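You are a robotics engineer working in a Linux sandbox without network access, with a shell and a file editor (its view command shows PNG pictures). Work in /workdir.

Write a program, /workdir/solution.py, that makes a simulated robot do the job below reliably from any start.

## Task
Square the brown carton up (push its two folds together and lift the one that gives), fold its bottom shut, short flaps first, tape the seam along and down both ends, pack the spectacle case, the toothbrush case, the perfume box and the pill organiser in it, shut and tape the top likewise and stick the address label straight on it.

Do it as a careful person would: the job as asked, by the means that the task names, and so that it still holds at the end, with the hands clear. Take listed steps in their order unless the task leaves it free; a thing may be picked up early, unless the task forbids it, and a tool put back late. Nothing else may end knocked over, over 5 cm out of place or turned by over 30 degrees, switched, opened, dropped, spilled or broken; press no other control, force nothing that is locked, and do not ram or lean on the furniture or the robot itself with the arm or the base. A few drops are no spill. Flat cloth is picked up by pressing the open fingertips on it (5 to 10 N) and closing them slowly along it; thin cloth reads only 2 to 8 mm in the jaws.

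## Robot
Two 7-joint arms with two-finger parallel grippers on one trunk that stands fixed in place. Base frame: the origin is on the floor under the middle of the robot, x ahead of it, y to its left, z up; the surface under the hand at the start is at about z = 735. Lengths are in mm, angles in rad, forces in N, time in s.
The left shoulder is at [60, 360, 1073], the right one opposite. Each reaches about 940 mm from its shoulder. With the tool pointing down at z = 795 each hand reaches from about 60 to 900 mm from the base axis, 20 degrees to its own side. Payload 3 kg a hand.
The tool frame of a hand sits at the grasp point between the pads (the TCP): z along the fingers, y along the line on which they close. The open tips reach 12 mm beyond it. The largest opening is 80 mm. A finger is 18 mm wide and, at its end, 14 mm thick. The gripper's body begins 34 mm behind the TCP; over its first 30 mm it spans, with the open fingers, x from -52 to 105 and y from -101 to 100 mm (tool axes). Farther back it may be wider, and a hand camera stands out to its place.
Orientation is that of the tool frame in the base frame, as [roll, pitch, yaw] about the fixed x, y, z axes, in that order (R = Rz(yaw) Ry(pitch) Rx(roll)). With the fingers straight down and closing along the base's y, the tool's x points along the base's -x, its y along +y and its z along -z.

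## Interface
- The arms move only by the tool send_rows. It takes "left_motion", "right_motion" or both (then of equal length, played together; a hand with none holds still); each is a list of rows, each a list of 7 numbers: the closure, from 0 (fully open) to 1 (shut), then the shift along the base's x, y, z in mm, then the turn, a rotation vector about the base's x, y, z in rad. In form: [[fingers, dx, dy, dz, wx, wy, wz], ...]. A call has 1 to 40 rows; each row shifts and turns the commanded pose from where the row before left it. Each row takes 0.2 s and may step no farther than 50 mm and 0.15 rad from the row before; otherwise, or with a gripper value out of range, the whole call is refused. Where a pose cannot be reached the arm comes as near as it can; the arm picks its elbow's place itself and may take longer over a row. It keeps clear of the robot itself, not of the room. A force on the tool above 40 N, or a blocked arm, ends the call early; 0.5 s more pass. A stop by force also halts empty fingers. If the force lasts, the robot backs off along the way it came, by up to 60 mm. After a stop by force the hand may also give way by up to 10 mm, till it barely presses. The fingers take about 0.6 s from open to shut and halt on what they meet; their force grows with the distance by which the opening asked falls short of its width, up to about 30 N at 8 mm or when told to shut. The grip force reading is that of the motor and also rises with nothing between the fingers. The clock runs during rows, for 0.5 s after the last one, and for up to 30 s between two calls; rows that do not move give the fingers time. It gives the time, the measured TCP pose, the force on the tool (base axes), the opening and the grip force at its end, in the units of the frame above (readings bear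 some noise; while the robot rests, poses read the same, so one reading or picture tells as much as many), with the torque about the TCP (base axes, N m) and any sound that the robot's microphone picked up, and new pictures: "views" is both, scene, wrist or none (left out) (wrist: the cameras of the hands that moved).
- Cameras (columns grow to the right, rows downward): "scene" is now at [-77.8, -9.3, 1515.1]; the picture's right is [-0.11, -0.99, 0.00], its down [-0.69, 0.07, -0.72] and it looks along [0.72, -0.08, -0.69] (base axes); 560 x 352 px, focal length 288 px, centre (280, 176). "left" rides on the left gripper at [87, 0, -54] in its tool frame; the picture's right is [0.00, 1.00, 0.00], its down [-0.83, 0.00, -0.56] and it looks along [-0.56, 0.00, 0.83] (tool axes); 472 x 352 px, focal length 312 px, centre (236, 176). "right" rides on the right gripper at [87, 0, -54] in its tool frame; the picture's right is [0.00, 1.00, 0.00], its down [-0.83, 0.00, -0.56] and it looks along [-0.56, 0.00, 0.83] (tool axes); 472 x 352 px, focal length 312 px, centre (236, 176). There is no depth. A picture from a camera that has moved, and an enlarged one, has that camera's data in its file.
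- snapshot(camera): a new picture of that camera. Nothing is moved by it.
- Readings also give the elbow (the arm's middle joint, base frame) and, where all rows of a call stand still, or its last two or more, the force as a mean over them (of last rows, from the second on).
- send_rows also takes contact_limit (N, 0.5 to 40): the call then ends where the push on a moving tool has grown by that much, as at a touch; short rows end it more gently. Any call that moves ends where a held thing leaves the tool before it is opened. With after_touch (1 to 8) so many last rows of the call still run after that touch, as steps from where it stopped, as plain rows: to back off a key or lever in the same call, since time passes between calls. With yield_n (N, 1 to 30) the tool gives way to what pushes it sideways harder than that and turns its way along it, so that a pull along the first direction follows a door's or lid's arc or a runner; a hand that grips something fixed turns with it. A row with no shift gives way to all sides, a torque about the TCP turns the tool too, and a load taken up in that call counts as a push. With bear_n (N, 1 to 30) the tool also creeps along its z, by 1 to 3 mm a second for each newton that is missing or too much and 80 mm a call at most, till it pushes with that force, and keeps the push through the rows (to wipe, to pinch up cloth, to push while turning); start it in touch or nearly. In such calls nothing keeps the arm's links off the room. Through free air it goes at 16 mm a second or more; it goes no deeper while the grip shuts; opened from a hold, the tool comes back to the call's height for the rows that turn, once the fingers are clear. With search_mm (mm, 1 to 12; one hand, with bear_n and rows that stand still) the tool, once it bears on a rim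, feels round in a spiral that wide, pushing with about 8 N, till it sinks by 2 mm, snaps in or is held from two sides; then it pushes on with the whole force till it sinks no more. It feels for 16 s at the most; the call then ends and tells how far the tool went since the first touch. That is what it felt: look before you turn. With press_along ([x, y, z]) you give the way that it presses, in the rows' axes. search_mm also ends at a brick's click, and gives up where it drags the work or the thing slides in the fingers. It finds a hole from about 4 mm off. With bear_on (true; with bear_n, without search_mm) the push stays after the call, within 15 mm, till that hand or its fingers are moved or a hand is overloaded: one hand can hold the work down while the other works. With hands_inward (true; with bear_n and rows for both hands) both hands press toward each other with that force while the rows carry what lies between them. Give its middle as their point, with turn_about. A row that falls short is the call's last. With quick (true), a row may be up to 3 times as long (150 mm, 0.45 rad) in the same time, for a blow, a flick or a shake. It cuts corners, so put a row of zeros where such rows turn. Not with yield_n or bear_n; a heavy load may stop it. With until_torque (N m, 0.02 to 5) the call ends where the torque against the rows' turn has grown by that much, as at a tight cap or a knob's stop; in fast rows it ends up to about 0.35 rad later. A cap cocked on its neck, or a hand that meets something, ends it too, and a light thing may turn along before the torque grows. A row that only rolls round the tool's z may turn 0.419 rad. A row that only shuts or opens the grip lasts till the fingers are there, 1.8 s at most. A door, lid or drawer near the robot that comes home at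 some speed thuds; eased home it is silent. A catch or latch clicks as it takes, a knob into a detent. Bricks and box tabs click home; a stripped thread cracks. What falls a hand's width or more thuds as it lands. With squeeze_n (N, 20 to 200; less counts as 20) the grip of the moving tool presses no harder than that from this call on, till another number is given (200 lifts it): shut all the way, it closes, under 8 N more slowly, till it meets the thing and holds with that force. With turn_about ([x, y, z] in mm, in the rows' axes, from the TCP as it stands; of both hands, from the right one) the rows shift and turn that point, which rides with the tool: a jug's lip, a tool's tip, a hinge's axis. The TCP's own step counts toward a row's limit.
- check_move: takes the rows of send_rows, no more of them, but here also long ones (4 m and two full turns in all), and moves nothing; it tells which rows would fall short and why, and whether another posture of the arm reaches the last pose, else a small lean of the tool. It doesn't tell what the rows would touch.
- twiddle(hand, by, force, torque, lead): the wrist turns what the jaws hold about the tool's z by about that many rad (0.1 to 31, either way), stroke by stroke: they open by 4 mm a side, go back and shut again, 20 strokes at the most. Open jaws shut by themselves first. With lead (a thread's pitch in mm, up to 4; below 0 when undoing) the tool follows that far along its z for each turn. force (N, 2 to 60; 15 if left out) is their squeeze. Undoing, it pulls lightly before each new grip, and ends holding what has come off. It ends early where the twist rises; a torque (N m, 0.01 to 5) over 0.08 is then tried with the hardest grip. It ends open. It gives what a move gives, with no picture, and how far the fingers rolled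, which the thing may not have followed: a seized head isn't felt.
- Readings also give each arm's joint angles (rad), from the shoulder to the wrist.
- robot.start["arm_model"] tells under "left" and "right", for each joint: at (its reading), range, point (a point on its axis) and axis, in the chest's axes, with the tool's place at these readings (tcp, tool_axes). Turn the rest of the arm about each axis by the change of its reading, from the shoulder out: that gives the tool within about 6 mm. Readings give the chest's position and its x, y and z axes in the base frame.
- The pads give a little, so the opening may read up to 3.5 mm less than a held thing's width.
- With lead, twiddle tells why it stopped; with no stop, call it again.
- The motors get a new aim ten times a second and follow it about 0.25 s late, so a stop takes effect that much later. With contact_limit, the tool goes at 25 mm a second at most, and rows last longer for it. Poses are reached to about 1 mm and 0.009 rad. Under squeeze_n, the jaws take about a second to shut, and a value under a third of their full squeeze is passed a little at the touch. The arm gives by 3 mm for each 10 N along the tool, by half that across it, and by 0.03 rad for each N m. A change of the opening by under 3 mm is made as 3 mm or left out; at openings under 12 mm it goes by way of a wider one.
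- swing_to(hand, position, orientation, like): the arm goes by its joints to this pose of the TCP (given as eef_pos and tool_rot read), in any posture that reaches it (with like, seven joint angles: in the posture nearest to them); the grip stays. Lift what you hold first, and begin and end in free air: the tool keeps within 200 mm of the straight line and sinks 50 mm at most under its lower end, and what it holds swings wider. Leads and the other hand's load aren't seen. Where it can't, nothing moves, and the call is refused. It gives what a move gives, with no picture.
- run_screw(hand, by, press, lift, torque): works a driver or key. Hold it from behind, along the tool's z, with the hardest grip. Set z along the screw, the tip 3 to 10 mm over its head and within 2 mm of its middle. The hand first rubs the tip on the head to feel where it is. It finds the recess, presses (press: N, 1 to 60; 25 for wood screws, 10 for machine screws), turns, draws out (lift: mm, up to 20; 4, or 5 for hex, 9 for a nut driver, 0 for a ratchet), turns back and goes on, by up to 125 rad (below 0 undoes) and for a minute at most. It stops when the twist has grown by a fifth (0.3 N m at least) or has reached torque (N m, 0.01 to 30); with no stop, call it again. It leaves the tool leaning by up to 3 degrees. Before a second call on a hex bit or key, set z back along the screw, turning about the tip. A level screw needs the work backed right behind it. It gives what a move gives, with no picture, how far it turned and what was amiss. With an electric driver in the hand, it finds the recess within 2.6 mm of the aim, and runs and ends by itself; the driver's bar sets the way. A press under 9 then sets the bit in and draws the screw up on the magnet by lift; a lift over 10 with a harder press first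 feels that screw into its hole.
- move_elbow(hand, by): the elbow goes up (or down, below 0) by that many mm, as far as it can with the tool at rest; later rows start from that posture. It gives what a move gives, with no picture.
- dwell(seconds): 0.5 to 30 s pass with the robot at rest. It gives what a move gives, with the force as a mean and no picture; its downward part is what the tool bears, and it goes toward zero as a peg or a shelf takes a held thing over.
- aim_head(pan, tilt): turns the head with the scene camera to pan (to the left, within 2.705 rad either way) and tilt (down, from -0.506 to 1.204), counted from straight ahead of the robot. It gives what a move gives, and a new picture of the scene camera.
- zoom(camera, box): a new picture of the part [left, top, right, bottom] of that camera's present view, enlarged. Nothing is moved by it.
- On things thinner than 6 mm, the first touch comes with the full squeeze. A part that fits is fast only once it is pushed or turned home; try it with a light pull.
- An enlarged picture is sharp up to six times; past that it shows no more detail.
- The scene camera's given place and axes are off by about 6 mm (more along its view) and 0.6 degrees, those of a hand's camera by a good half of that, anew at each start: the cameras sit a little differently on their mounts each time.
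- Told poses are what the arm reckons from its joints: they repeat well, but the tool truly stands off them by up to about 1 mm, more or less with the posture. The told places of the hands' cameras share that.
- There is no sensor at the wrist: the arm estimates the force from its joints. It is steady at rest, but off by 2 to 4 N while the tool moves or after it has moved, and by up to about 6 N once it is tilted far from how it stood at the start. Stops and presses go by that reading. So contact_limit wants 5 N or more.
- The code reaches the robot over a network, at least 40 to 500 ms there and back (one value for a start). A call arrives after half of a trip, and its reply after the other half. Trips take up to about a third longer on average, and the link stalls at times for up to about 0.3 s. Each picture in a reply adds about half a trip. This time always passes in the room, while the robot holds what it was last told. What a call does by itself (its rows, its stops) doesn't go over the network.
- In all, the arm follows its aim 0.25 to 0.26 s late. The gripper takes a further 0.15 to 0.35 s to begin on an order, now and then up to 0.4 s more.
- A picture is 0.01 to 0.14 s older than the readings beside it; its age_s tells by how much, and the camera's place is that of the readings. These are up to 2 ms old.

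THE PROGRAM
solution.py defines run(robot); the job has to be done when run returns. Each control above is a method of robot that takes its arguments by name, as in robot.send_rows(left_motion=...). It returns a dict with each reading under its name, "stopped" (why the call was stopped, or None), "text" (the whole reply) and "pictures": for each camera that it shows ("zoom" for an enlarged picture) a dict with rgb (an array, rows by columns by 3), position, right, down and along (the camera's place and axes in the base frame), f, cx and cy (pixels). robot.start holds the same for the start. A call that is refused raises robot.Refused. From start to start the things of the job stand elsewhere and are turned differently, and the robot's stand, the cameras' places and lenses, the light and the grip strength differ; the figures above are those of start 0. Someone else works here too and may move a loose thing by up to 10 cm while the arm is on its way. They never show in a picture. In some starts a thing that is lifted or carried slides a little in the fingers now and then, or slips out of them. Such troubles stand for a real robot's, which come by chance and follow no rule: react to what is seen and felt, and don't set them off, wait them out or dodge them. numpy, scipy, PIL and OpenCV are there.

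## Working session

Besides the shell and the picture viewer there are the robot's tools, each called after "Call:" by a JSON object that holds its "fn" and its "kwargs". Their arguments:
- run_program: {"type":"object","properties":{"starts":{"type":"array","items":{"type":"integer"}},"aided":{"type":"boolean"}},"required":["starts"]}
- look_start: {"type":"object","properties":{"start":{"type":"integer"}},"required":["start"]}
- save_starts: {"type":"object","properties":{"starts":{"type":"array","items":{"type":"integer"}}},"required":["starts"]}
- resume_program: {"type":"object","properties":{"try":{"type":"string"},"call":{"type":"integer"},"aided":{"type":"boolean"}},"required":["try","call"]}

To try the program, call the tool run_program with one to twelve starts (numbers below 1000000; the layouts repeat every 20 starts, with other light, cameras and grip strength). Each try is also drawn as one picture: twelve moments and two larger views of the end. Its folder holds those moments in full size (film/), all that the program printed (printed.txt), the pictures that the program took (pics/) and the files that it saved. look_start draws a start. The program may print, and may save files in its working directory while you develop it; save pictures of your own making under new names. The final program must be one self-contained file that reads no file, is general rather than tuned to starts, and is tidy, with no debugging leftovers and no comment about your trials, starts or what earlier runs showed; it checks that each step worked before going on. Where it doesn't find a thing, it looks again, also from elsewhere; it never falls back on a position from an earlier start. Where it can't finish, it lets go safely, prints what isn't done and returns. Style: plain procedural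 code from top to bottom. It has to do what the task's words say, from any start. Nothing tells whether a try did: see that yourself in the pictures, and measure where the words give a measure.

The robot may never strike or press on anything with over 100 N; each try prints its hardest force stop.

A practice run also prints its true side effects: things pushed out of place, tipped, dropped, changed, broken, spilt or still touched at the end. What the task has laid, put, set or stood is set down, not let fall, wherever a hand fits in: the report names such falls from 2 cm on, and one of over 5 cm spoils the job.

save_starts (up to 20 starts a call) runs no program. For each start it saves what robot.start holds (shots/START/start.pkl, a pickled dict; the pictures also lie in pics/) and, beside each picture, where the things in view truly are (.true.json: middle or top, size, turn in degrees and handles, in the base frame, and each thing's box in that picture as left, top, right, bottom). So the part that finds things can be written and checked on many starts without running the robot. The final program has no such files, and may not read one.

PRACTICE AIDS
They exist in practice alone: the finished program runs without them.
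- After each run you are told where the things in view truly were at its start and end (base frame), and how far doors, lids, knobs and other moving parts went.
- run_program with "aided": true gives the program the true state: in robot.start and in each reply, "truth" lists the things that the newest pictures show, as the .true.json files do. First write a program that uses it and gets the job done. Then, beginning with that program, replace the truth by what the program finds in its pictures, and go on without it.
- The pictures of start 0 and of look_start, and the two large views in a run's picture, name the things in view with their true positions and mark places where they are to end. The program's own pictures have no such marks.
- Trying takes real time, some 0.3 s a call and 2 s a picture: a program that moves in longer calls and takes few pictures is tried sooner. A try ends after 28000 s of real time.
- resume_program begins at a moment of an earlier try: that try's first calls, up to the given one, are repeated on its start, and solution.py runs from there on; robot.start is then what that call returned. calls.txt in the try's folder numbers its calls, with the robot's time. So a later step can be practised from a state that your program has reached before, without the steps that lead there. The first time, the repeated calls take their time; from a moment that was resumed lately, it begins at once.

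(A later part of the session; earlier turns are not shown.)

```bash
cd /workdir && cat src/c_models.py src/e_routes.py src/f_move.py
```

```text
# ---------------------------------------------------------------- the things

# The carton: half its inside length and width, half the walls' height, the flaps' length, the card's thickness.
HALF_LONG, HALF_WIDE, HALF_HIGH, FLAP, CARD = 120., 85., 50.5, 85., 3.5
SHORT_HINGE = HALF_HIGH - CARD
# The height of the upper hinge line over the table, on the other flaps and on the closed bottom.
RIM = {False: 2 * HALF_HIGH + FLAP + .5, True: 2 * HALF_HIGH + 2}
# The upper flaps' angles inward, from the right long one round by the short one ahead.
OPEN, TUCKED, SPREAD, SHUT = (0, 0, 0, 0), (0, 60, 0, 60), (-64, 0, -64, 0), (90, 90, 90, 90)
# The things to pack, in order: their size, and how much smaller their round edges make them look.
ITEMS = {'spectacle case': ((145, 52, 34), 10), 'perfume box': ((85, 45, 36), 2),
         'toothbrush case': ((185, 32, 26), 7), 'pill organiser': ((125, 34, 22), 5)}
# How high the label lies on its feeder, and how far to the right of the seam its middle is to go.
LABEL_HEIGHT, LABEL_LANE = 75., -43.
# The tape gun lies on its side. Its frame: from the middle of the handle, x toward the roller, z up.
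GUN_HEIGHT = 29.
ROLLER = vec(236, -33, 0)
GUN = np.array([block((-57, -10, -14), (70, 10, 14)), block((0, -1, -25), (134, 1, 25), turn(UP, 59.7), vec(167.5, 64.7, 0))]
               + [block((-52, -14, -26), (52, 14, 26), turn(UP, a), vec(130.5, 26, 0)) for a in range(0, 180, 30)])
# What its side plate leaves in sight when it lies overturned.
OVERTURNED_GUN = np.array([block((-57, -10, -21), (54, 10, 7))]
                          + [[(130.5 + side * half, y, z) for half, y in edges for side in (1, -1) for z in (-27, 23)]
                             for edges in (((50, -43), (37, -65)), ((37, -65), (14, -78)))])
# What is in sight when it stands on its roll and its butt.
STANDING_GUN = np.array([GUN[0], block((96, 52, -26), (165, 74, -10)), block((96, -22, -12), (165, 0, 26)),
                         block((224, -45, -12), (248, -21, 25))]) @ (turn(vec(0, 1, 0), -20) @ turn(vec(1, 0, 0), -90)).T


def panels(corners, hinge, lower, upper):
    """The walls round these four corners and their flaps, folded inward by the given angles (None for no flap)."""
    boxes = []
    for i in range(4):
        start, along = corners[i], corners[(i + 1) % 4] - corners[i]
        length = np.linalg.norm(along)
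        along = along / length
        out = np.cross(along, hinge)
        boxes.append(block((0, 0, -HALF_HIGH), (length, CARD, HALF_HIGH), (along, out, hinge), start))
        for way, angle in ((-hinge, lower[i]), (hinge, upper[i])):
            if angle is not None:
                axes = along, out * cos(angle) + way * sin(angle), way * cos(angle) - out * sin(angle)
                boxes.append(block((2.5, 0, 0), (length - 2.5, CARD, FLAP), axes, start + way * (SHORT_HINGE if i % 2 else HALF_HIGH)))
    return np.array(boxes)


def flat_carton(x, y, yaw):
    """The carton lying flat about the middle between its folds; its own y runs to the fold that lies on the table."""
    low, lifted = CARD, CARD + 2 * HALF_WIDE * sin(2)
    corners = [vec(0, 205, low), vec(0, -35, low), vec(0, -205, lifted), vec(0, 35, lifted)]
    return stand(panels(corners, vec(-1, 0, 0), [0] * 4, [0] * 4), x, y, yaw)


def carton(x, y, yaw, right=0., ahead=0., left=0., behind=0., shear=0., upright=False):
    """The standing carton, its seam along yaw, with the angles of its upper flaps."""
    z, lean = RIM[upright] - HALF_HIGH, HALF_WIDE * sin(shear)
    corners = [vec(a * HALF_LONG + b * lean, b * HALF_WIDE * cos(shear), z) for a, b in ((-1, -1), (1, -1), (1, 1), (-1, 1))]
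    return stand(panels(corners, UP, [90 if upright else 0] * 4, [right, ahead, left, behind]), x, y, yaw)


def brick(x, y, yaw, size):
    return stand([block((-size[0] / 2, -size[1] / 2, 0), (size[0] / 2, size[1] / 2, size[2]))], x, y, yaw)


def gun(x, y, yaw, lift=0., pitch=0., roll=0., boxes=GUN):
    """The tape gun, which may be lifted and tilted by something under it."""
    return stand(boxes @ (turn(vec(0, 1, 0), pitch) @ turn(vec(1, 0, 0), roll)).T + UP * (GUN_HEIGHT + lift), x, y, yaw)


def label(x, y, yaw, height=LABEL_HEIGHT):
    """The label, its long side along yaw."""
    return stand([block((-57, -38, height - .3), (57, 38, height))], x, y, yaw)


def feeder(x, y, yaw):
    """The feeder under the label at this place, with the label's free end."""
    return stand([block((-33, -60, 0), (85, 60, LABEL_HEIGHT)), block((-57, -38, LABEL_HEIGHT - 3), (0, 38, LABEL_HEIGHT))], x, y, yaw)


# ---------------------------------------------------------------- routes

def tip_at(point, z, side, closure):
    """The waypoint that puts the middle between the fingertips on a point."""
    R = tool(z, side)
    return point - 12 * R[:, 2], R, closure


def raised(waypoint, shift):
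    return (waypoint[0] + shift, *waypoint[1:])


def carton_axes(place, upright):
    """The seam's direction u, the direction w to its right, and points from the middle of the upper hinge lines."""
    u, w = heading(place[2])
    return u, w, lambda a, b, h: vec(place[0], place[1], TABLE + RIM[upright] + h) + u * a + w * b


def half_diagonal(angle):
    """How far the flat carton's two folds are from its middle when they have opened by this angle."""
    return np.hypot(HALF_LONG + HALF_WIDE * cos(angle), HALF_WIDE * sin(angle))


def squaring_routes(flat, goal):
    """Stages of (step, {hand: route}) that square the flat carton up and stand it at goal, bottom flaps up."""
    def pair(middle, frame, left, right, lean):
        ways = []
        for side, offset in ((1, left), (-1, right)):
            R = frame @ turn(vec(1, 0, 0), -side * lean) @ tool(-UP, vec(0, side, 0))
            ways.append((middle + frame @ offset - R @ vec(-9, 0, 12), R, .45))
        return ways

    def folds(angle, push):
        """Where the two folds are when the walls have opened by this angle and the right fold has risen."""
        tilt = angle * .415
        return (vec(-12, 205 - 240 * (1 - cos(tilt)) - push, 3.5 + 240 * sin(tilt) + min(angle, 1)),
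                vec(-12, -205 + 170 * (1 - cos(angle - tilt)) + push, 9 + 170 * sin(angle - tilt) - min(angle, 3)))

    def lying(angle, push, height=0):
        return pair(vec(flat[0], flat[1], TABLE + height), turn(UP, flat[2]), *folds(angle, push), 7)

    def carried(x, y, z, angle, lean, roll, yaw):
        half = half_diagonal(angle) - 2
        return pair(vec(x, y, z), turn(UP, yaw) @ turn(vec(0, 1, 0), roll), vec(-12, half, 0), vec(-12, -half, 0), lean)

    start = vec(flat[0], flat[1], TABLE) + turn(UP, flat[2]) @ (sum(folds(60, 3)) / 2 * vec(0, 1, 1))
    air, down = vec(goal[0] - 50, goal[1] + 40, 950), vec(goal[0], goal[1], TABLE + HALF_HIGH + FLAP + .5)
    yaw = goal[2] - 53
    keys = np.array([(*start, 60, 7, 0, flat[2]), (*(start + air)[:2] / 2, 940, 75, 50, 0, flat[2] / 2),
                     (*air, 85, 90, 0, 0), (*air, 95, 90, 90, 0), (*down + 26 * UP, 126, 90, 90, yaw),
                     (*down, 126, 90, 90, yaw), (*down, 60, 90, 90, yaw)])
    stages = [(45, [lying(0, -9, 130)]), (15, [lying(0, -9, 45), lying(0, -9, 10)]), (5, [lying(0, -9)]), (4, [lying(0, 7)]),
              (5, [lying(6, 7), lying(12, 7), lying(20, 6), lying(28, 5)]), (10, [lying(45, 4), lying(60, 3)])]
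    for a, b, n in zip(keys, keys[1:], (16, 12, 20, 14, 5, 20)):
        stages.append((45, [carried(*key) for key in np.linspace(a, b, n + 1)[1:]]))
    stages.append((45, [[raised(way, 150 * UP) for way in stages[-1][1][-1]]]))
    return [(step, {hand: [both[i] for both in ways] for i, hand in enumerate(HANDS)}) for step, ways in stages]


def bending_route(hand, place, shear, goal, angle):
    """One hand's part in pushing the standing carton's folds together till they open by this angle, and leaving it at goal."""
    def fold(place, opened, gap, height):
        out = heading(place[2] + 35)[0] * (1 if hand == 'left' else -1)
        middle = vec(place[0], place[1], TABLE + 150 + height)
        return tip_at(middle + out * (half_diagonal(opened) + gap), -out * cos(15) - UP * sin(15), UP, .72)

    start = place - vec(0, 0, shear * .37)
    return ([fold(start, 90 - shear, 35, 150), fold(start, 90 - shear, 35, 0), fold(start, 110, 0, 0)]
            + [fold(goal, angle, 0, 0), fold(goal, 90, 35, 0), fold(goal, 90, 35, 150)])


def tucking_route(hand, place, side):
    """One hand's part in bending a short bottom flap far inward, where it keeps the carton square."""
    u, w, at = carton_axes(place, False)
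    out = u * np.sign(u[1]) * (1 if hand == 'left' else -1)

    def finger(angle):
        lean = np.interp(angle, [-20, 30, 128], [14, 20, 32])
        point = at(0, -26 * side, -CARD) + out * HALF_LONG + 46 * (UP * cos(angle) - out * sin(angle))
        point += (out * cos(angle) + UP * sin(angle)) * (CARD + 14 * abs(cos(angle + lean)))
        return tip_at(point, -out * sin(lean) - UP * cos(lean), w * side, 1.)

    above = raised(finger(-20), 70 * UP)
    return [above] + [finger(a) for a in (*np.linspace(-20, 128, 20), 110, 90, 70, 50)] + [above]


def dragging_routes(place, shear, goal, upright):
    """Routes that pinch one of the two flaps that stand up and drag the carton to goal, clear of the table's edge."""
    routes = []
    spin = wrap(goal[2] - place[2])
    for side in (1, -1):
        def pinch(share, height, closure):
            x, y, yaw = place + share * vec(goal[0] - place[0], goal[1] - place[1], spin)
            inside = S['table'][0] + 118 - 2 * abs(yaw - 90) if 0 < share < 1 and not upright else 0
            u, w, at = carton_axes((max(x, inside), y, yaw), upright)
            if upright:
                return at(side * (HALF_LONG + CARD / 2), 0, 60 + height), tool(-UP, w), closure
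            return at(-side * HALF_WIDE * sin(shear), side * (HALF_WIDE * cos(shear) + CARD / 2), 67 + height), tool(-UP, u), closure

        route = [pinch(0, 90, .4), pinch(0, 0, .4)] + [pinch(s, 0, 1) for s in np.linspace(0, 1, 9)] + [pinch(1, 0, .4), pinch(1, 90, .4)]
        routes += [route, other_way(route)]
    return routes


def closing_routes(place, upright, flaps):
    """The parts of both hands in shutting the upper flaps, which stand at these angles."""
    u, w, at = carton_axes(place, upright)
    far, near = flaps[0], flaps[2]

    def level(depth, b, h, closure, pitch, roll=0):
        side = UP * cos(roll) - w * sin(roll)
        return tip_at(at(HALF_LONG - depth, b, h), -u * cos(pitch) - side * sin(pitch), side, closure)

    def pinch(angle, closure, depth=33):
        return level(depth, HALF_WIDE - 68 * sin(angle) + 1.75 * cos(angle), 68 * cos(angle) + 1.75 * sin(angle), closure, 8, angle)

    def straddle(depth, b, h):
        return tip_at(at(depth + 40 - HALF_LONG, b, h) + 9 * leaning[:, 0], leaning[:, 2], w, 0.)

    def above(a, b, h):
        return tip_at(at(a, b, h), -UP, -u, 0.)

    def hook(angle, depth, gap):
        """One open finger behind the near long flap, depth below its edge."""
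        edge = at(50, -HALF_WIDE, 0) + (w * sin(angle) + UP * cos(angle)) * FLAP - (w * cos(angle) - UP * sin(angle)) * CARD
        back, across = w * sin(angle * .45) + UP * cos(angle * .45), w * cos(angle * .45) - UP * sin(angle * .45)
        return tip_at(edge + across * (40 - gap) - back * depth, -back, -u, 0.)

    leaning = tool(w * sin(25) - UP * cos(25), w)
    near_short = [(-15, 10, 130), (-15, 10, 62), (-3, 10, 62), (29, 10, 55), (52, 6, 35), (56, 6, 29)]
    far_short = [(-25, 130), (-15, 58), (0, 58), (34, 54), (34, 25), (34, -8)]
    held = straddle(80, 2, -6)
    return {
        'shorts': {'left': [level(d, 40, h + 8.5, 1., 15) for d, h in far_short], 'right': [straddle(*x) for x in near_short]},
        'hold shorts': {'right': [straddle(63, 2, 11), straddle(80, 2, 7), held]},
        'reach long': {'left': [level(-20, 40, 25, 1., 15), pinch(far, .3, -20), pinch(far, .3)]},
        'first long': {'left': [pinch(a, 1.) for a in np.linspace(far, 62, int((62 - far) / 8) + 1)]},
        'cross over': {'right': [raised(held, UP * h - w * 15) for h in (25, 125)] + [above(50, -57, 120)] * int(near < -20)
                       + [hook(near, -35, 16), hook(near, 22, 16)]},
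        'second long': {'right': [hook(a, 16 - a / 10, 0) for a in np.arange(near + 10, -4, 10)]
                        + [above(50, 70 * sin(a) - 3.5 * cos(a) - 45, 70 * cos(a) + 3.5 * sin(a)) for a in (10, 20, 32, 43)] + [above(50, 0, 36)]},
        'let go': {'left': [pinch(62, .75), pinch(62, .75, -20)]},
        'press': {'right': [above(50, 0, 3)]},
        'reach seam': {'left': [level(-20, 0, 40, 0., 20), level(30, 0, 25, 0., 20)]},
        'take over': {'left': [level(30, 0, 3, 0., 20)]},
        'shift': {'right': [above(50, 0, 40), above(-85, 0, 40), above(-85, 0, 10)]},
        'press again': {'right': [above(-85, 0, -1)]}}


def hold(place, upright, beside, height):
    """The left hand's waypoint over the shut flaps: across the seam, or beside the way of the tape gun."""
    u, w, at = carton_axes(place, upright)
    a, b, bearing, lean, closure = (60, 60, 18, 45, .4) if beside else (58, -2, 42, 24, 0.)
    out = w * cos(bearing) + u * sin(bearing)
    return tip_at(at(a, b, height + 2 + 9 * sin(lean)), -out * sin(lean) - UP * cos(lean), out, closure)


# The right hand's poses in the tape gun's frame, and the arm's posture at the beginning of a strip.
GUN_GRASP = vec(56, 0, 2.5), tool(vec(sin(28), 0, -cos(28)), vec(1, 0, 0))
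BUTT_GRASP = vec(-26, 0, 0), tool(-UP, vec(1, 0, 0))
TAPING_POSTURE = vec(.65, 1.1, -1.05, 1.4, 2.2, 1.3, -1.35)


def taping_routes(place, upright):
    """The parts of the tape gun's way up one end, along the seam and down the other end, its roller just off the card."""
    u, w, at = carton_axes(place, upright)

    def roller(a, h, tilt):
        nose = -u * sin(tilt) - UP * cos(tilt)
        frame = np.column_stack([nose, np.cross(-w, nose), -w])
        return at(a, 0, h) + frame @ (GUN_GRASP[0] - ROLLER), frame @ GUN_GRASP[1], 1.

    low = (-200, 80 - RIM[upright], -25)
    parts = {'come': [low, (-152, -65, -25)],
             'first end': [(-142, -65, -25), (-140, -35, -25), (-139, -3, -25)],
             'first edge': [(-128, 16, -25), (-121, 20, -25)],
             'seam': np.linspace((-112, 18, -25), (-60, 18, 0), 6),
             'rest of seam': [*np.linspace((-30, 18, 4), (60, 18, 15), 4), *np.linspace((70, 18, 20), (112, 18, 38), 5)],
             'second edge': [(122, 15, 50), (133, 13, 58), (140, 3, 64)],
             'second end': [(139, -9, 65), (137, -30, 63), (133, -63, 58)],
             'leave': [(170, -50, 50), (170, 60, 45), (60, 80, 15), (-170, 55, -15), low]}
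    return {name: [roller(*x) for x in ways] for name, ways in parts.items()}


def sliding_route(place, goal, lie):
    """The way of two fingertips down onto the tape gun's roll, and with it toward goal."""
    def tips(place, height, bearing):
        roll = stand([{'overturned': (130, -26, 60), 'standing': (130, 0, 110)}.get(lie, (130, 26, 60))], *place)[0]
        return tip_at(roll + vec(-10, 0, height), heading(bearing)[0] * sin(50) - UP * cos(50), UP, .4)

    spin = np.clip(wrap(goal[2] - place[2], 360), -50, 50)
    bearing = np.degrees(np.arctan2(*(place - SHOULDER['right'])[1::-1])) - spin / 4
    return ([within_reach('right', tips(place, height, bearing), spare) for height, spare in ((170, 60), (60, 0), (0, 0))]
            + [tips(goal, 0, bearing + spin)])


def hanging_route(place, side):
    """The way from the lying tape gun's butt up to where it hangs along the fingers, with the camera toward its nose (1) or butt."""
    route = []
    for swung, above in [(angle, 0) for angle in range(0, 61, 10)] + [(60, 75)]:
        frame = turn(UP, place[2]) @ turn(vec(1, 0, 0), -22 * sin(swung) * sin(place[2]))
        route.append((vec(place[0], place[1], TABLE + GUN_HEIGHT) + frame @ vec(245 - 271 * cos(swung), 0, 271 * sin(swung) + above),
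                      frame @ tool(vec(sin(swung / 2.2), 0, -cos(swung / 2.2)), vec(side, 0, 0)), 1.))
    return [within_reach('right', way) for way in route]


def turning_route(hand, place, goal):
    """One hand's part in turning the carton over about a diagonal, with a corner between its fingers."""
    def corner(middle, bearing, roll, pitch, gap):
        axis = heading(bearing)[0]
        out = axis if hand == 'left' else -axis
        z = -out * cos(pitch) - UP * sin(pitch)
        return tip_at(middle + out * (135.3 + gap + 9 * sin(pitch)), z, turn(axis, roll) @ -UP, .55)

    first, last = (place[2] - 32.8) % 180, 92
    start, end = vec(place[0], place[1], TABLE + 126), vec(goal[0], goal[1], TABLE + 74)
    air = (start + end) / 2 + UP * 116
    return ([corner(start + 110 * UP, first, 0, 15, 50), corner(start, first, 0, 15, 30)]
            + [corner(start + h * UP, first, 0, 15, -3) for h in (0, 15)]
            + [corner(air, (first + last) / 2, roll, 0, -3) for roll in range(0, 181, 15)]
            + [corner(end + h * UP, last, 180, 15, gap) for h, gap in ((15, -3), (0, -3), (0, 35), (110, 55))])


def spreading_route(hand, place, upright):
    """One hand's part in bending a long flap far outward, so that it stays out of the way."""
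    u, w, at = carton_axes(place, upright)
    out = w * np.sign(w[1]) * (1 if hand == 'left' else -1)
    near = out[0] < 0

    def finger(angle):
        lean = np.interp(angle, [0, 60, 130], [30, 10, 10] if near else [0, -5, -5])
        point = at(0, 0, 0) + out * (HALF_WIDE - max(0, lean - angle) * .3) + np.interp(angle, [0, 60], [65, 55]) * (out * sin(angle) + UP * cos(angle))
        return tip_at(point + (UP * sin(angle) - out * cos(angle)) * 9 * abs(cos(angle + lean)), -out * sin(lean) - UP * cos(lean), out, 1.)

    return ([raised(finger(-10), 90 * UP + out * 80 * near), raised(finger(-10), 45 * UP)]
            + [finger(a) for a in (-10, 15, 30, 45, 60, 75, 90, 110, 130, 110, 90, 60)] + [raised(finger(60), 120 * UP)])


# ---------------------------------------------------------------- moving

def call(name, **arguments):
    try:
        reply = getattr(S['robot'], name)(**arguments)
    except S['robot'].Refused as refusal:
        raise RuntimeError('%s was refused: %s' % (name, refusal))
    S.update(reply)
    if 'left the tool' in (reply.get('stopped') or ''):
        S['held'] = {}
    return reply


def pose(hand):
    return vec(*S[hand + '_eef_pos']), Rotation.from_euler('xyz', S[hand + '_tool_rot']).as_matrix()


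def joints(hand):
    return vec(*S[hand + '_joint angles'])


def other(hand):
    return HANDS[hand == 'left']


def move(routes, step=45, angle=.14, **options):
    """Play the hands' routes together. True if it ended at a touch that was asked for; any other stop is an error."""
    rows, aim = {hand: [] for hand in routes}, dict(S['aim'])
    for ways in zip(*routes.values()):
        changes = {}
        for hand, way in zip(routes, ways):
            changes[hand] = np.r_[way[0] - aim[hand][0], Rotation.from_matrix(way[1] @ aim[hand][1].T).as_rotvec()]
            aim[hand] = way[:2]
            S['closure'][hand] = way[2] if len(way) > 2 else S['closure'][hand]
        n = int(max(max(np.linalg.norm(c[:3]) / step, np.linalg.norm(c[3:]) / angle) for c in changes.values()) - 1e-6) + 1
        for hand in routes:
            rows[hand] += [np.r_[S['closure'][hand], changes[hand] / n].tolist()] * n
    count = len(rows[hand])
    for part in np.array_split(np.arange(count), (count + 39) // 40):
        stopped = call('send_rows', **{hand + '_motion': rows[hand][part[0]:part[-1] + 1] for hand in routes}, **options)['stopped']
        if stopped:
            break
    for hand in routes:
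        S['aim'][hand] = pose(hand) if stopped or 'bear_n' in options else aim[hand]
    if stopped and 'as much as was asked' not in stopped:
        raise RuntimeError('a move was stopped: ' + stopped)
    return bool(stopped)


def go(hand, *route, **options):
    return move({hand: route}, **options)


def shift(hand, by, **options):
    return go(hand, raised(S['aim'][hand], by), **options)


def grip(hand, closure, **options):
    go(hand, (*S['aim'][hand], closure), **options)
    return S[hand + '_width']


def bear_down(hand, force):
    """Press down and keep the push while the other hand works."""
    go(hand, *[S['aim'][hand]] * 8, bear_n=force, press_along=[0, 0, -1], bear_on=True)


def lift_off(hand, by):
    """End such a push."""
    shift(hand, by, step=15)
    S['aim'][hand] = pose(hand)


def crowding(gap, wanted):
    return 10 * np.clip(1 - gap / wanted, 0, None) ** 2


def room_boxes():
    """The wall to the right of the table and the door frame that stands out from it."""
    near, right, _ = S['table']
    return [block((-500, right - 500, 0), (1500, right - 15, 2500)), block((-500, right - 500, 0), (near + 10, right + 105, 2500))]


def strain(hand, q, avoid=()):
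    """How near the postures come to the joints' limits, the room, the things and the balls to avoid."""
    margin = np.minimum(q - LIMITS[:, 0], LIMITS[:, 1] - q)
    margin[..., 3] = np.minimum(margin[..., 3], q[..., 3] - .45)
    balls = arm_balls(hand, q)
    boxes = room_boxes() + [box for name in ('carton', 'label') for box in S['boxes'].get(name, ())]
    gap = np.minimum(distance(balls, boxes), balls[..., 2] - TABLE - 45) - ARM_RADII
    cost = crowding(margin, .35).sum(-1) + crowding(gap.min(-1), 30)
    if len(avoid):
        squares = (balls ** 2).sum(-1)[..., None] - 2 * balls @ avoid[:, :3].T + (avoid[:, :3] ** 2).sum(1)
        cost += crowding(((np.sqrt(np.maximum(squares, 0)) - avoid[:, 3]).min(-1) - ARM_RADII).min(-1), 50)
    return cost


def plan(hand, routes, avoid=(), like=None):
    """The easiest of the routes, as (cost, the posture to begin it in, route)."""
    best = (np.inf, None, None)
    for route in routes:
        poses = dense(route)
        q = postures(hand, *poses[0])
        if len(q):
            path = track(hand, q, poses)
            miss = np.linalg.norm(chain(hand, path)[-1][0] - np.array([p for p, _ in poses])[:, None], axis=-1)
            cost = (strain(hand, path, avoid) + miss ** 2).max(0)
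            if like is None:
                cost += .5 * (path[..., 1:3] ** 2).sum(-1).mean(0) + .05 * ((q - REST) ** 2).sum(1)
            else:
                cost += 10 * ((q - like) ** 2).sum(1)
            if cost.min() < best[0]:
                best = (cost.min(), q[cost.argmin()], route)
    return best


def swing_straight(hand, q, splits=3):
    """Go to a posture by the joints, in halves where the whole way is refused."""
    p, R = chain(hand, q)[-1]
    try:
        reply = call('swing_to', hand=hand, position=p.tolist(), orientation=Rotation.from_matrix(R).as_euler('xyz').tolist(), like=q.tolist())
    except RuntimeError:
        if not splits:
            raise
        swing_straight(hand, (joints(hand) + q) / 2, splits - 1)
        return swing_straight(hand, q, splits - 1)
    S['aim'][hand] = pose(hand)
    if reply['stopped']:
        raise RuntimeError('a swing was stopped: ' + reply['stopped'])


def swing(hand, q):
    """Go to a posture: along a flat arch with a load, and by way of higher ones if the direct way comes near something."""
    def nearest(q, goal):
        return np.clip(track(hand, q, between(chain(hand, q)[-1], goal, 40, .15))[-1, 0], LIMITS[:, 0] + .1, LIMITS[:, 1] - .1)

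    def higher(q):
        return nearest(q, raised(chain(hand, q)[-1], 120 * UP))

    def cost(way):
        path = np.vstack([np.linspace(a, b, 14)[1:] for a, b in zip([now] + way, way)])
        fingers = np.vstack([hand_balls(p, R) for p, R in zip(*chain(hand, path)[-1])])
        apart = np.linalg.norm(fingers[:, None, :3] - arm[:, :3], axis=-1) - fingers[:, 3:] - arm[:, 3]
        return strain(hand, path, arm).max() + crowding(min(room(fingers, boxes), apart.min()), 30)

    now = joints(hand)
    if np.abs(q - now).max() < .02:
        return
    arm = np.vstack([np.c_[arm_balls(other(hand), joints(other(hand))), ARM_RADII], hand_balls(*pose(other(hand)))])
    boxes = room_boxes() + things()
    ways = [[q], [higher(q), q], [higher(now), q], [higher(now), higher(q), q], [REST, q], [higher(now), REST, higher(q), q]]
    costs = [cost(way) + .5 * len(way) for way in ways]
    if hand in S['held']:
        line = [within_reach(hand, raised(p, 40 * UP)) for p in between(chain(hand, now)[-1], chain(hand, q)[-1], 150, .5)]
        ways.append([nearest(start, goal) for start, goal in zip(np.linspace(now, q, len(line) + 1)[1:], line[:-1])] + [q])
        costs.append(cost(ways[-1]) - 10)
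    for posture in ways[np.argmin(costs)]:
        if np.abs(posture - joints(hand)).max() > .01:
            swing_straight(hand, posture)


def enter(hand, routes, **options):
    """Swing to the beginning of the easiest route and give that route."""
    cost, q, route = plan(hand, routes, **options)
    if cost > 100:
        raise RuntimeError('out of the reach of the %s arm' % hand)
    swing(hand, q)
    go(hand, route[0])
    return route


def rest(*hands):
    for hand in hands or HANDS:
        swing(hand, REST)


def set_down(hand, there):
    """Lower what a hand holds till it touches or is there, let it go and go up again."""
    above = S['aim'][hand]
    if go(hand, raised(there, 25 * UP), step=5, contact_limit=10):
        raise RuntimeError('something is in the way of what the hand holds')
    go(hand, raised(there, -3 * UP), step=3, contact_limit=6)
    del S['held'][hand]
    grip(hand, 1 - (S[hand + '_width'] + 10) / 80, squeeze_n=200)
    go(hand, above, step=25)


def let_go(*hands):
    """Set down what these hands still hold, open them and take them out of the way, as far as each of these can be done."""
    def lower_carton():
        move({hand: [raised(S['aim'][hand], (TABLE + 70 - S['aim'][hand][0][2]) * UP)] for hand in HANDS}, 5, contact_limit=10)

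    def put_back(hand):
        grasp = S['held'][hand]
        shift(hand, 100 * UP, step=20)
        set_down(hand, enter(hand, [[raised(grasp, 200 * UP), grasp]])[1])

    def withdraw(hand):
        S['held'].pop(hand, None)
        grip(hand, min(S['closure'][hand], .7), squeeze_n=200)
        if S['aim'][hand][0][2] < TABLE + 330:
            shift(hand, 10 * UP - 45 * S['aim'][hand][1][:, 2], step=10)
            shift(hand, 90 * UP, step=25)

    for hand in hands:
        S['aim'][hand] = pose(hand)
    if len(S['held']) == 2:
        parts = [(lower_carton,)]
    else:
        parts = [(put_back, hand) for hand in hands if hand in S['held'] and S[hand + '_width'] > 5]
    for part, *arguments in parts + [(part, hand) for part in (withdraw, rest) for hand in hands]:
        try:
            part(*arguments)
        except RuntimeError as trouble:
            print('While letting go,', trouble)


def attempt(step, *arguments, hands=HANDS, tries=3):
    """Do a step; where it goes wrong, let go with these hands and begin it again."""
    for _ in range(tries - 1):
        try:
            return step(*arguments)
        except RuntimeError as trouble:
            print('Trying again, because', trouble)
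            let_go(*hands)
    return step(*arguments)
```

```bash
cd /workdir && cat src/g_look.py src/i_label.py src/z_run.py dev/g5.py
```

```text
# ---------------------------------------------------------------- finding things

def head_view():
    S['head'] = make_view('scene', call('snapshot', camera='scene')['pictures']['scene'])
    return S['head']


def zoom_view(place, z, half):
    """An enlarged picture of the head camera that spans half mm to either side of a place."""
    pixel, depth = project(S['head'], vec(place[0], place[1], z))
    whole = vec(*S['head']['rgb'].shape[1::-1]) / 2
    size = whole * min(half * S['head']['f'] / depth / whole[0], 1)
    middle = np.clip(pixel, size, 2 * whole - size)
    box = np.r_[middle - size, middle + size].astype(int).tolist()
    return make_view('scene', call('zoom', camera='scene', box=box)['pictures']['zoom'])


def hand_view(hand):
    return make_view(hand, call('snapshot', camera=hand)['pictures'][hand])


def views_round(hand, place, stations):
    """A hand's pictures of a place, taken from above at these (bearing toward its own side, height)."""
    def station(bearing, z):
        out = heading(bearing if hand == 'left' else -bearing)[0]
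        return within_reach(hand, (vec(place[0], place[1], z) + 200 * out, tool(-UP, out), 0.))

    route = [station(*x) for x in stations]
    views = []
    for waypoint in enter(hand, [route]):
        go(hand, waypoint)
        views.append(hand_view(hand))
    rest(hand)
    if hand not in S['white']:
        set_white(views)
    return views


def table_edges(view):
    """The table's near, right and left edge, where its top stands out most from the floor."""
    def rise(profile):
        return np.nan_to_num(profile[6:] - profile[:-6])

    x, y = np.arange(440., 1040, 4), np.arange(-980., 720, 4)
    points = np.stack([*np.meshgrid(x, y, indexing='ij'), np.full((len(x), len(y)), TABLE)], -1)
    grey = sample(view['rgb'].min(2), project(view, points)[0])
    near = x[3 + rise(np.percentile(grey[:72, 95:295], 70, axis=1)).argmax()]
    steps, y = rise(np.percentile(grey[(x > near + 10) & (x < near + 300)], 70, axis=0)), y[3:-3]
    fitting = np.abs(y - y[:, None] - TABLE_LENGTH) < 50
    right, left = np.unravel_index(((steps[:, None] - steps) * fitting).argmax(), fitting.shape)
    return near, y[right], y[left]


def looks(name):
    """A thing's models for the ways it may lie, its colours, the yaws to try, and the colour, height and area of its middle patch."""
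    if name in ITEMS:
        (length, width, height), rounding = ITEMS[name]
        models = {size: partial(brick, size=size - vec(rounding, rounding, 0)) for size in ((length, width, height), (length, height, width))}
        return models, [name], (0, 60, 120), (name, TABLE + height / 2, .7 * length * (width + height))
    if name == 'tape gun':
        models = {'flat': gun, 'overturned': partial(gun, boxes=OVERTURNED_GUN), 'standing': partial(gun, boxes=STANDING_GUN)}
        return models, ['gun'], range(-90, 270, 45), ('red', TABLE + GUN_HEIGHT, 4000)
    if name == 'label':
        return {'flat': label}, ['label', 'paper'], (0,), ('label', TABLE + LABEL_HEIGHT, 4500)
    return {'flat': flat_carton}, ['carton'], (0,), ('carton', TABLE + 8, 72000)


def past_carton(*views):
    """These views without what the standing carton covers."""
    if 'carton' not in S['boxes']:
        return views
    return [dict(view, hidden=view['hidden'] | (silhouette(view, S['boxes']['carton']) > 0)) for view in views]


def sightings(name, hands):
    """Ever wider looks for a thing, as (views, places where it may be)."""
    colour, z, area = looks(name)[-1]
    half = {'tape gun': 270, 'flat carton': 330}.get(name, 200)
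    if name in S['place']:
        yield past_carton(zoom_view(S['place'][name], z, half), *map(hand_view, hands)), [S['place'][name]]
    rest(*hands or HANDS)
    for spot in patches(*past_carton(head_view()), colour, z, area):
        yield past_carton(zoom_view(spot, z, half)), []
    for y, hand in product((330, 450, 0), hands or HANDS):
        yield past_carton(*views_round(hand, (760, y if hand == 'left' else -y), [(180, 1100)])), []


def note(name, place):
    S['place'][name] = place
    if name in ITEMS:
        S['boxes'][name] = brick(*place, S['size'][name])
    else:
        S['boxes'][name] = {'flat carton': flat_carton, 'tape gun': gun, 'label': feeder}[name](*place)
    return place


def locate(name, *hands):
    """Find a thing on the table with the head camera and those of these hands, and note where and how it lies."""
    models, colours, yaws, patch = looks(name)
    for views, starts in sightings(name, hands):
        starts += [(*spot[:2], yaw) for spot in patches(views[0], *patch) for yaw in yaws]
        tilt = (15, 6, 10) if name == 'tape gun' and len(views) > 1 else ()
        fits = []
        for lie, model in models.items():
            guesses = [guess for guess in search(model, starts, colours[0], views) if guess[0] < 1050]
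            fits += [(*fit(model, np.r_[guess, np.zeros(len(tilt))], (50, 50, 30, *tilt), colour, views), lie)
                     for guess in guesses[:2] for colour in colours]
        values, match, lie = max(fits, key=lambda result: result[1] + .15 * (result[2] == S['size'].get(name)), default=(None, 0, None))
        if match > .5:
            if name in ITEMS:
                S['size'][name] = lie
            elif name == 'tape gun':
                S['lift'], pitch = values[3:5] if tilt else (0, 0)
                S['upset'] = lie if lie != 'flat' or S['lift'] > 8 or abs(pitch) > 4 else None
            return note(name, values[:3])
    raise RuntimeError('the %s is not to be seen' % name)


def measure_carton(flaps, *hands):
    """Measure the standing carton, whose upper flaps should stand at these angles. Gives its place and their angles."""
    def model(*values):
        return carton(*values, upright=S['upright'])

    guess, z = S['place']['carton'], TABLE + RIM[S['upright']] - 40
    for wide in (False, True):
        views = [zoom_view(guess, z, 450 if wide else 300)] + [hand_view(hand) for hand in hands]
        starts = [(*spot[:2], yaw) for spot in patches(views[0], 'carton', z, 60000) for yaw in range(0, 180, 45)] if wide else [guess]
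        shears = (0, 25, 50) if wide and flaps == OPEN else (0,)
        start = search(model, [(*place, *flaps, shear) for place in starts + [guess] * wide for shear in shears], 'carton', views)[0]
        values, match = fit(model, start, (30, 30, 15, 12, 12, 12, 12, 8), 'carton', views, (14, 8, 4, 4))
        if match > .55:
            if not 0 <= values[2] < 180:
                values = np.r_[values[:2], values[2] % 180, np.roll(values[3:7], 2), values[7]]
            S['place']['carton'], S['boxes']['carton'], S['shear'] = values[:3], model(*values), values[7]
            return values[:3], values[3:7]
    raise RuntimeError('the carton does not stand as it should')


def things(*but):
    """The boxes of all known things but these."""
    return [box for name, boxes in S['boxes'].items() if name not in but for box in boxes]


def roomiest(wish, xs, ys, gap):
    """The place, shifted from wish by one of the xs and ys, that best keeps gap(shift) at 15 mm or more."""
    shifts = [vec(x, y, 0) for x in xs for y in ys]
    return wish + max(shifts, key=lambda by: min(gap(by), 15) - .06 * np.linalg.norm(by))


# ---------------------------------------------------------------- the label

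def peeling_route(place):
    """The left hand's way to the label's free end, where it pinches it, and off the feeder with it."""
    u, w = heading(place[2])
    return [tip_at(vec(place[0], place[1], TABLE + LABEL_HEIGHT + h) + u * (a - 57), u * cos(32) - UP * sin(32), -w, closure)
            for a, h, closure in ((-40, 150, .6), (-20, 3, .6), (15, 3, .6), (15, 12, .6), (0, 32, 1.), (-30, 170, 1.))]


def laying_routes(place):
    """The left hand's ways to lay the label along the near long flap, far end first, and to leave it; the right one's to pin it."""
    u, w, at = carton_axes(place, True)

    def pinch(a, h, closure):
        return tip_at(at(a, LABEL_LANE, h), -u * cos(42) - UP * sin(42), w, closure)

    lay = [pinch(a, h, 1.) for a, h in ((1, 150), (1, 92), (5, 76), (21, 58), (33, 38), (38, 20))]
    leave = [pinch(a, h, .85) for a, h in ((38, 24), (85, 26), (125, 120))]
    pin = [tip_at(at(a, LABEL_LANE, h), u * sin(25) - UP * cos(25), -u, 1.) for a, h in ((-67, 116), (-41, 26), (-41, 9))]
    return lay, leave, pin


def take_label():
    """Peel the label off the feeder. Gives the left hand's orientation."""
    route = approach('label', lambda place: {'left': [peeling_route(place), other_way(peeling_route(place))]})['left']
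    go('left', raised(route[1], 45 * UP), step=20)
    reach({'left': route[1:2]})
    go('left', route[2], step=5)
    go('left', route[3], step=2)
    grip('left', 1.)
    go('left', *route[4:], step=8)
    view = zoom_view(S['place']['label'], TABLE + LABEL_HEIGHT, 150)
    seat = (silhouette(view, label(*S['place']['label'])) > 0) & ~view['hidden']
    if (mask(view, 'paper') & seat).sum() > .5 * seat.sum():
        raise RuntimeError('the label is still on the feeder')
    return route[0][1]


def measure_label():
    """The place of the label on the carton's top."""
    def model(x, y, yaw):
        return label(x, y, yaw, RIM[True] + CARD)

    place, _ = measure_carton(SHUT)
    middle = carton_axes(place, True)[2](0, LABEL_LANE, CARD)
    views = [zoom_view(middle, middle[2], 170)]
    found, match = fit(model, search(model, [(*middle[:2], place[2])], 'paper', views)[0], (30, 30, 20), 'paper', views)
    if match < .55:
        raise RuntimeError('the label is not on the carton')
    return found


def lay_label():
    """Lay the label on the carton; the right hand pins it while the left one draws its finger off the glue."""
    facing = take_label()
    lay, leave, pin = laying_routes(S['place']['carton'])
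    if facing[2, 1] * lay[0][1][2, 1] < 0:
        lay, leave = other_way(lay), other_way(leave)
    enter('left', [lay + leave])
    enter('right', [pin])
    go('left', *lay[1:], step=6)
    go('right', pin[1], step=15)
    go('right', pin[2], step=3)
    bear_down('right', 8)
    go('left', *leave[:2], step=4)
    go('left', leave[2], step=20)
    lift_off('right', 100 * UP)
    rest()
    measure_label()


def press_label():
    """Press the label down all over with the right hand's shut fingertips."""
    def finger(a, b, h):
        return tip_at(at(a, b, top + h), -UP, -u, 1.)

    u, _, at = carton_axes(measure_label(), True)
    top = CARD
    go('right', enter('right', [[finger(0, 0, 90), finger(0, 0, 12), finger(48, 0, 0), finger(-48, 0, 0)]])[1], step=25)
    go('right', finger(0, 0, 1), step=3)
    bear_down('right', 8)
    top += (pose('right')[0] - finger(0, 0, 0)[0])[2]
    lift_off('right', 12 * UP)
    for b, way in ((0, 1), (22, -1), (-22, 1)):
        for a in np.linspace(-48, 48, 7) * way:
            go('right', finger(a, b, 5), step=10)
            go('right', finger(a, b, -3), finger(a, b, -3), finger(a, b, 5), step=3)
    shift('right', 100 * UP)
    rest()
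    if abs(wrap(measure_label()[2] - S['place']['carton'][2])) > 4:
        raise RuntimeError('the label does not lie straight')


# ---------------------------------------------------------------- the job

def begin(robot):
    S.update(robot.start, robot=robot, place={}, boxes={}, size={name: size for name, (size, _) in ITEMS.items()},
             white={}, held={}, upset=None, upright=False,
             mount={camera: np.zeros(6) for camera in ('scene',) + HANDS}, closure=dict.fromkeys(HANDS, 0.))
    S['aim'] = {hand: pose(hand) for hand in HANDS}


# What is to be done, how often it may be begun, and the step with its arguments.
STEPS = [('find the things', 2, survey), ('open the carton', 3, square_up), ('square the carton up', 2, bend_square),
         ('bend the short bottom flaps in', 2, tuck_short_flaps),
         ('fold the bottom shut', 3, fold), ('tape the bottom', 1, tape), ('turn the carton over', 2, turn_over),
         ('spread the top flaps', 2, spread), *[('pack the ' + name, 4, pack, name) for name in ITEMS],
         ('fold the top shut', 3, fold), ('tape the top', 1, tape),
         ('lay the label on', 3, lay_label), ('press the label down straight', 2, press_label)]


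def run(robot):
    begin(robot)
    for done, (_, tries, *step) in enumerate(STEPS):
        try:
            attempt(*step, tries=tries)
        except Exception as trouble:
            print('Stopping, because', trouble)
            print('Not done:', '; '.join(step[0] for step in STEPS[done:]))
            return let_go(*HANDS)
    print('The carton is packed, taped and labelled.')

_grip = grip
def grip(hand, closure, **k):
    w = _grip(hand, closure, **k)
    if closure == 1: log('grip', w, S['right_eef_pos'])
    return w
_ss = swing_straight
class Dropped(Exception): pass
def swing_straight(hand, q, *a):
    if 'drop' in S:
        f = S['drop']; S['drop'] -= 1
        if f <= 1:
            del S['drop']; _ss(hand, joints(hand) + max(f, .1) * (q - joints(hand))); raise Dropped
    _ss(hand, q, *a)
def extra_step():
    rng = np.random.default_rng(int(abs(S['place']['spectacle case'][1] * 100)))
    slide_flat(S['place']['flat carton'] + vec(-10, 150, 0))
    for k in range(4):
        upright = bool(rng.integers(2)); S['upright'] = upright; place = closing_site()
        attempt(take_gun)
        f = S['drop'] = rng.uniform(.7, 4.8)
        try: enter('right', [[way for ways in taping_routes(place, upright).values() for way in ways]], like=TAPING_POSTURE)
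        except (Dropped, RuntimeError): pass
        S.pop('drop', 0); S['held'] = {}; grip('right', .4); shift('right', -40 * S['aim']['right'][1][:, 2] + 60 * UP); rest('right'); log('DROP %.2f' % f, upright); save(zoom_view(vec(820, -330), 760, 400), 'drop%d' % k); mark('d%d' % k)
        attempt(lay_gun_down, hands=['right'], tries=4); rest('right'); log('BACK')
```

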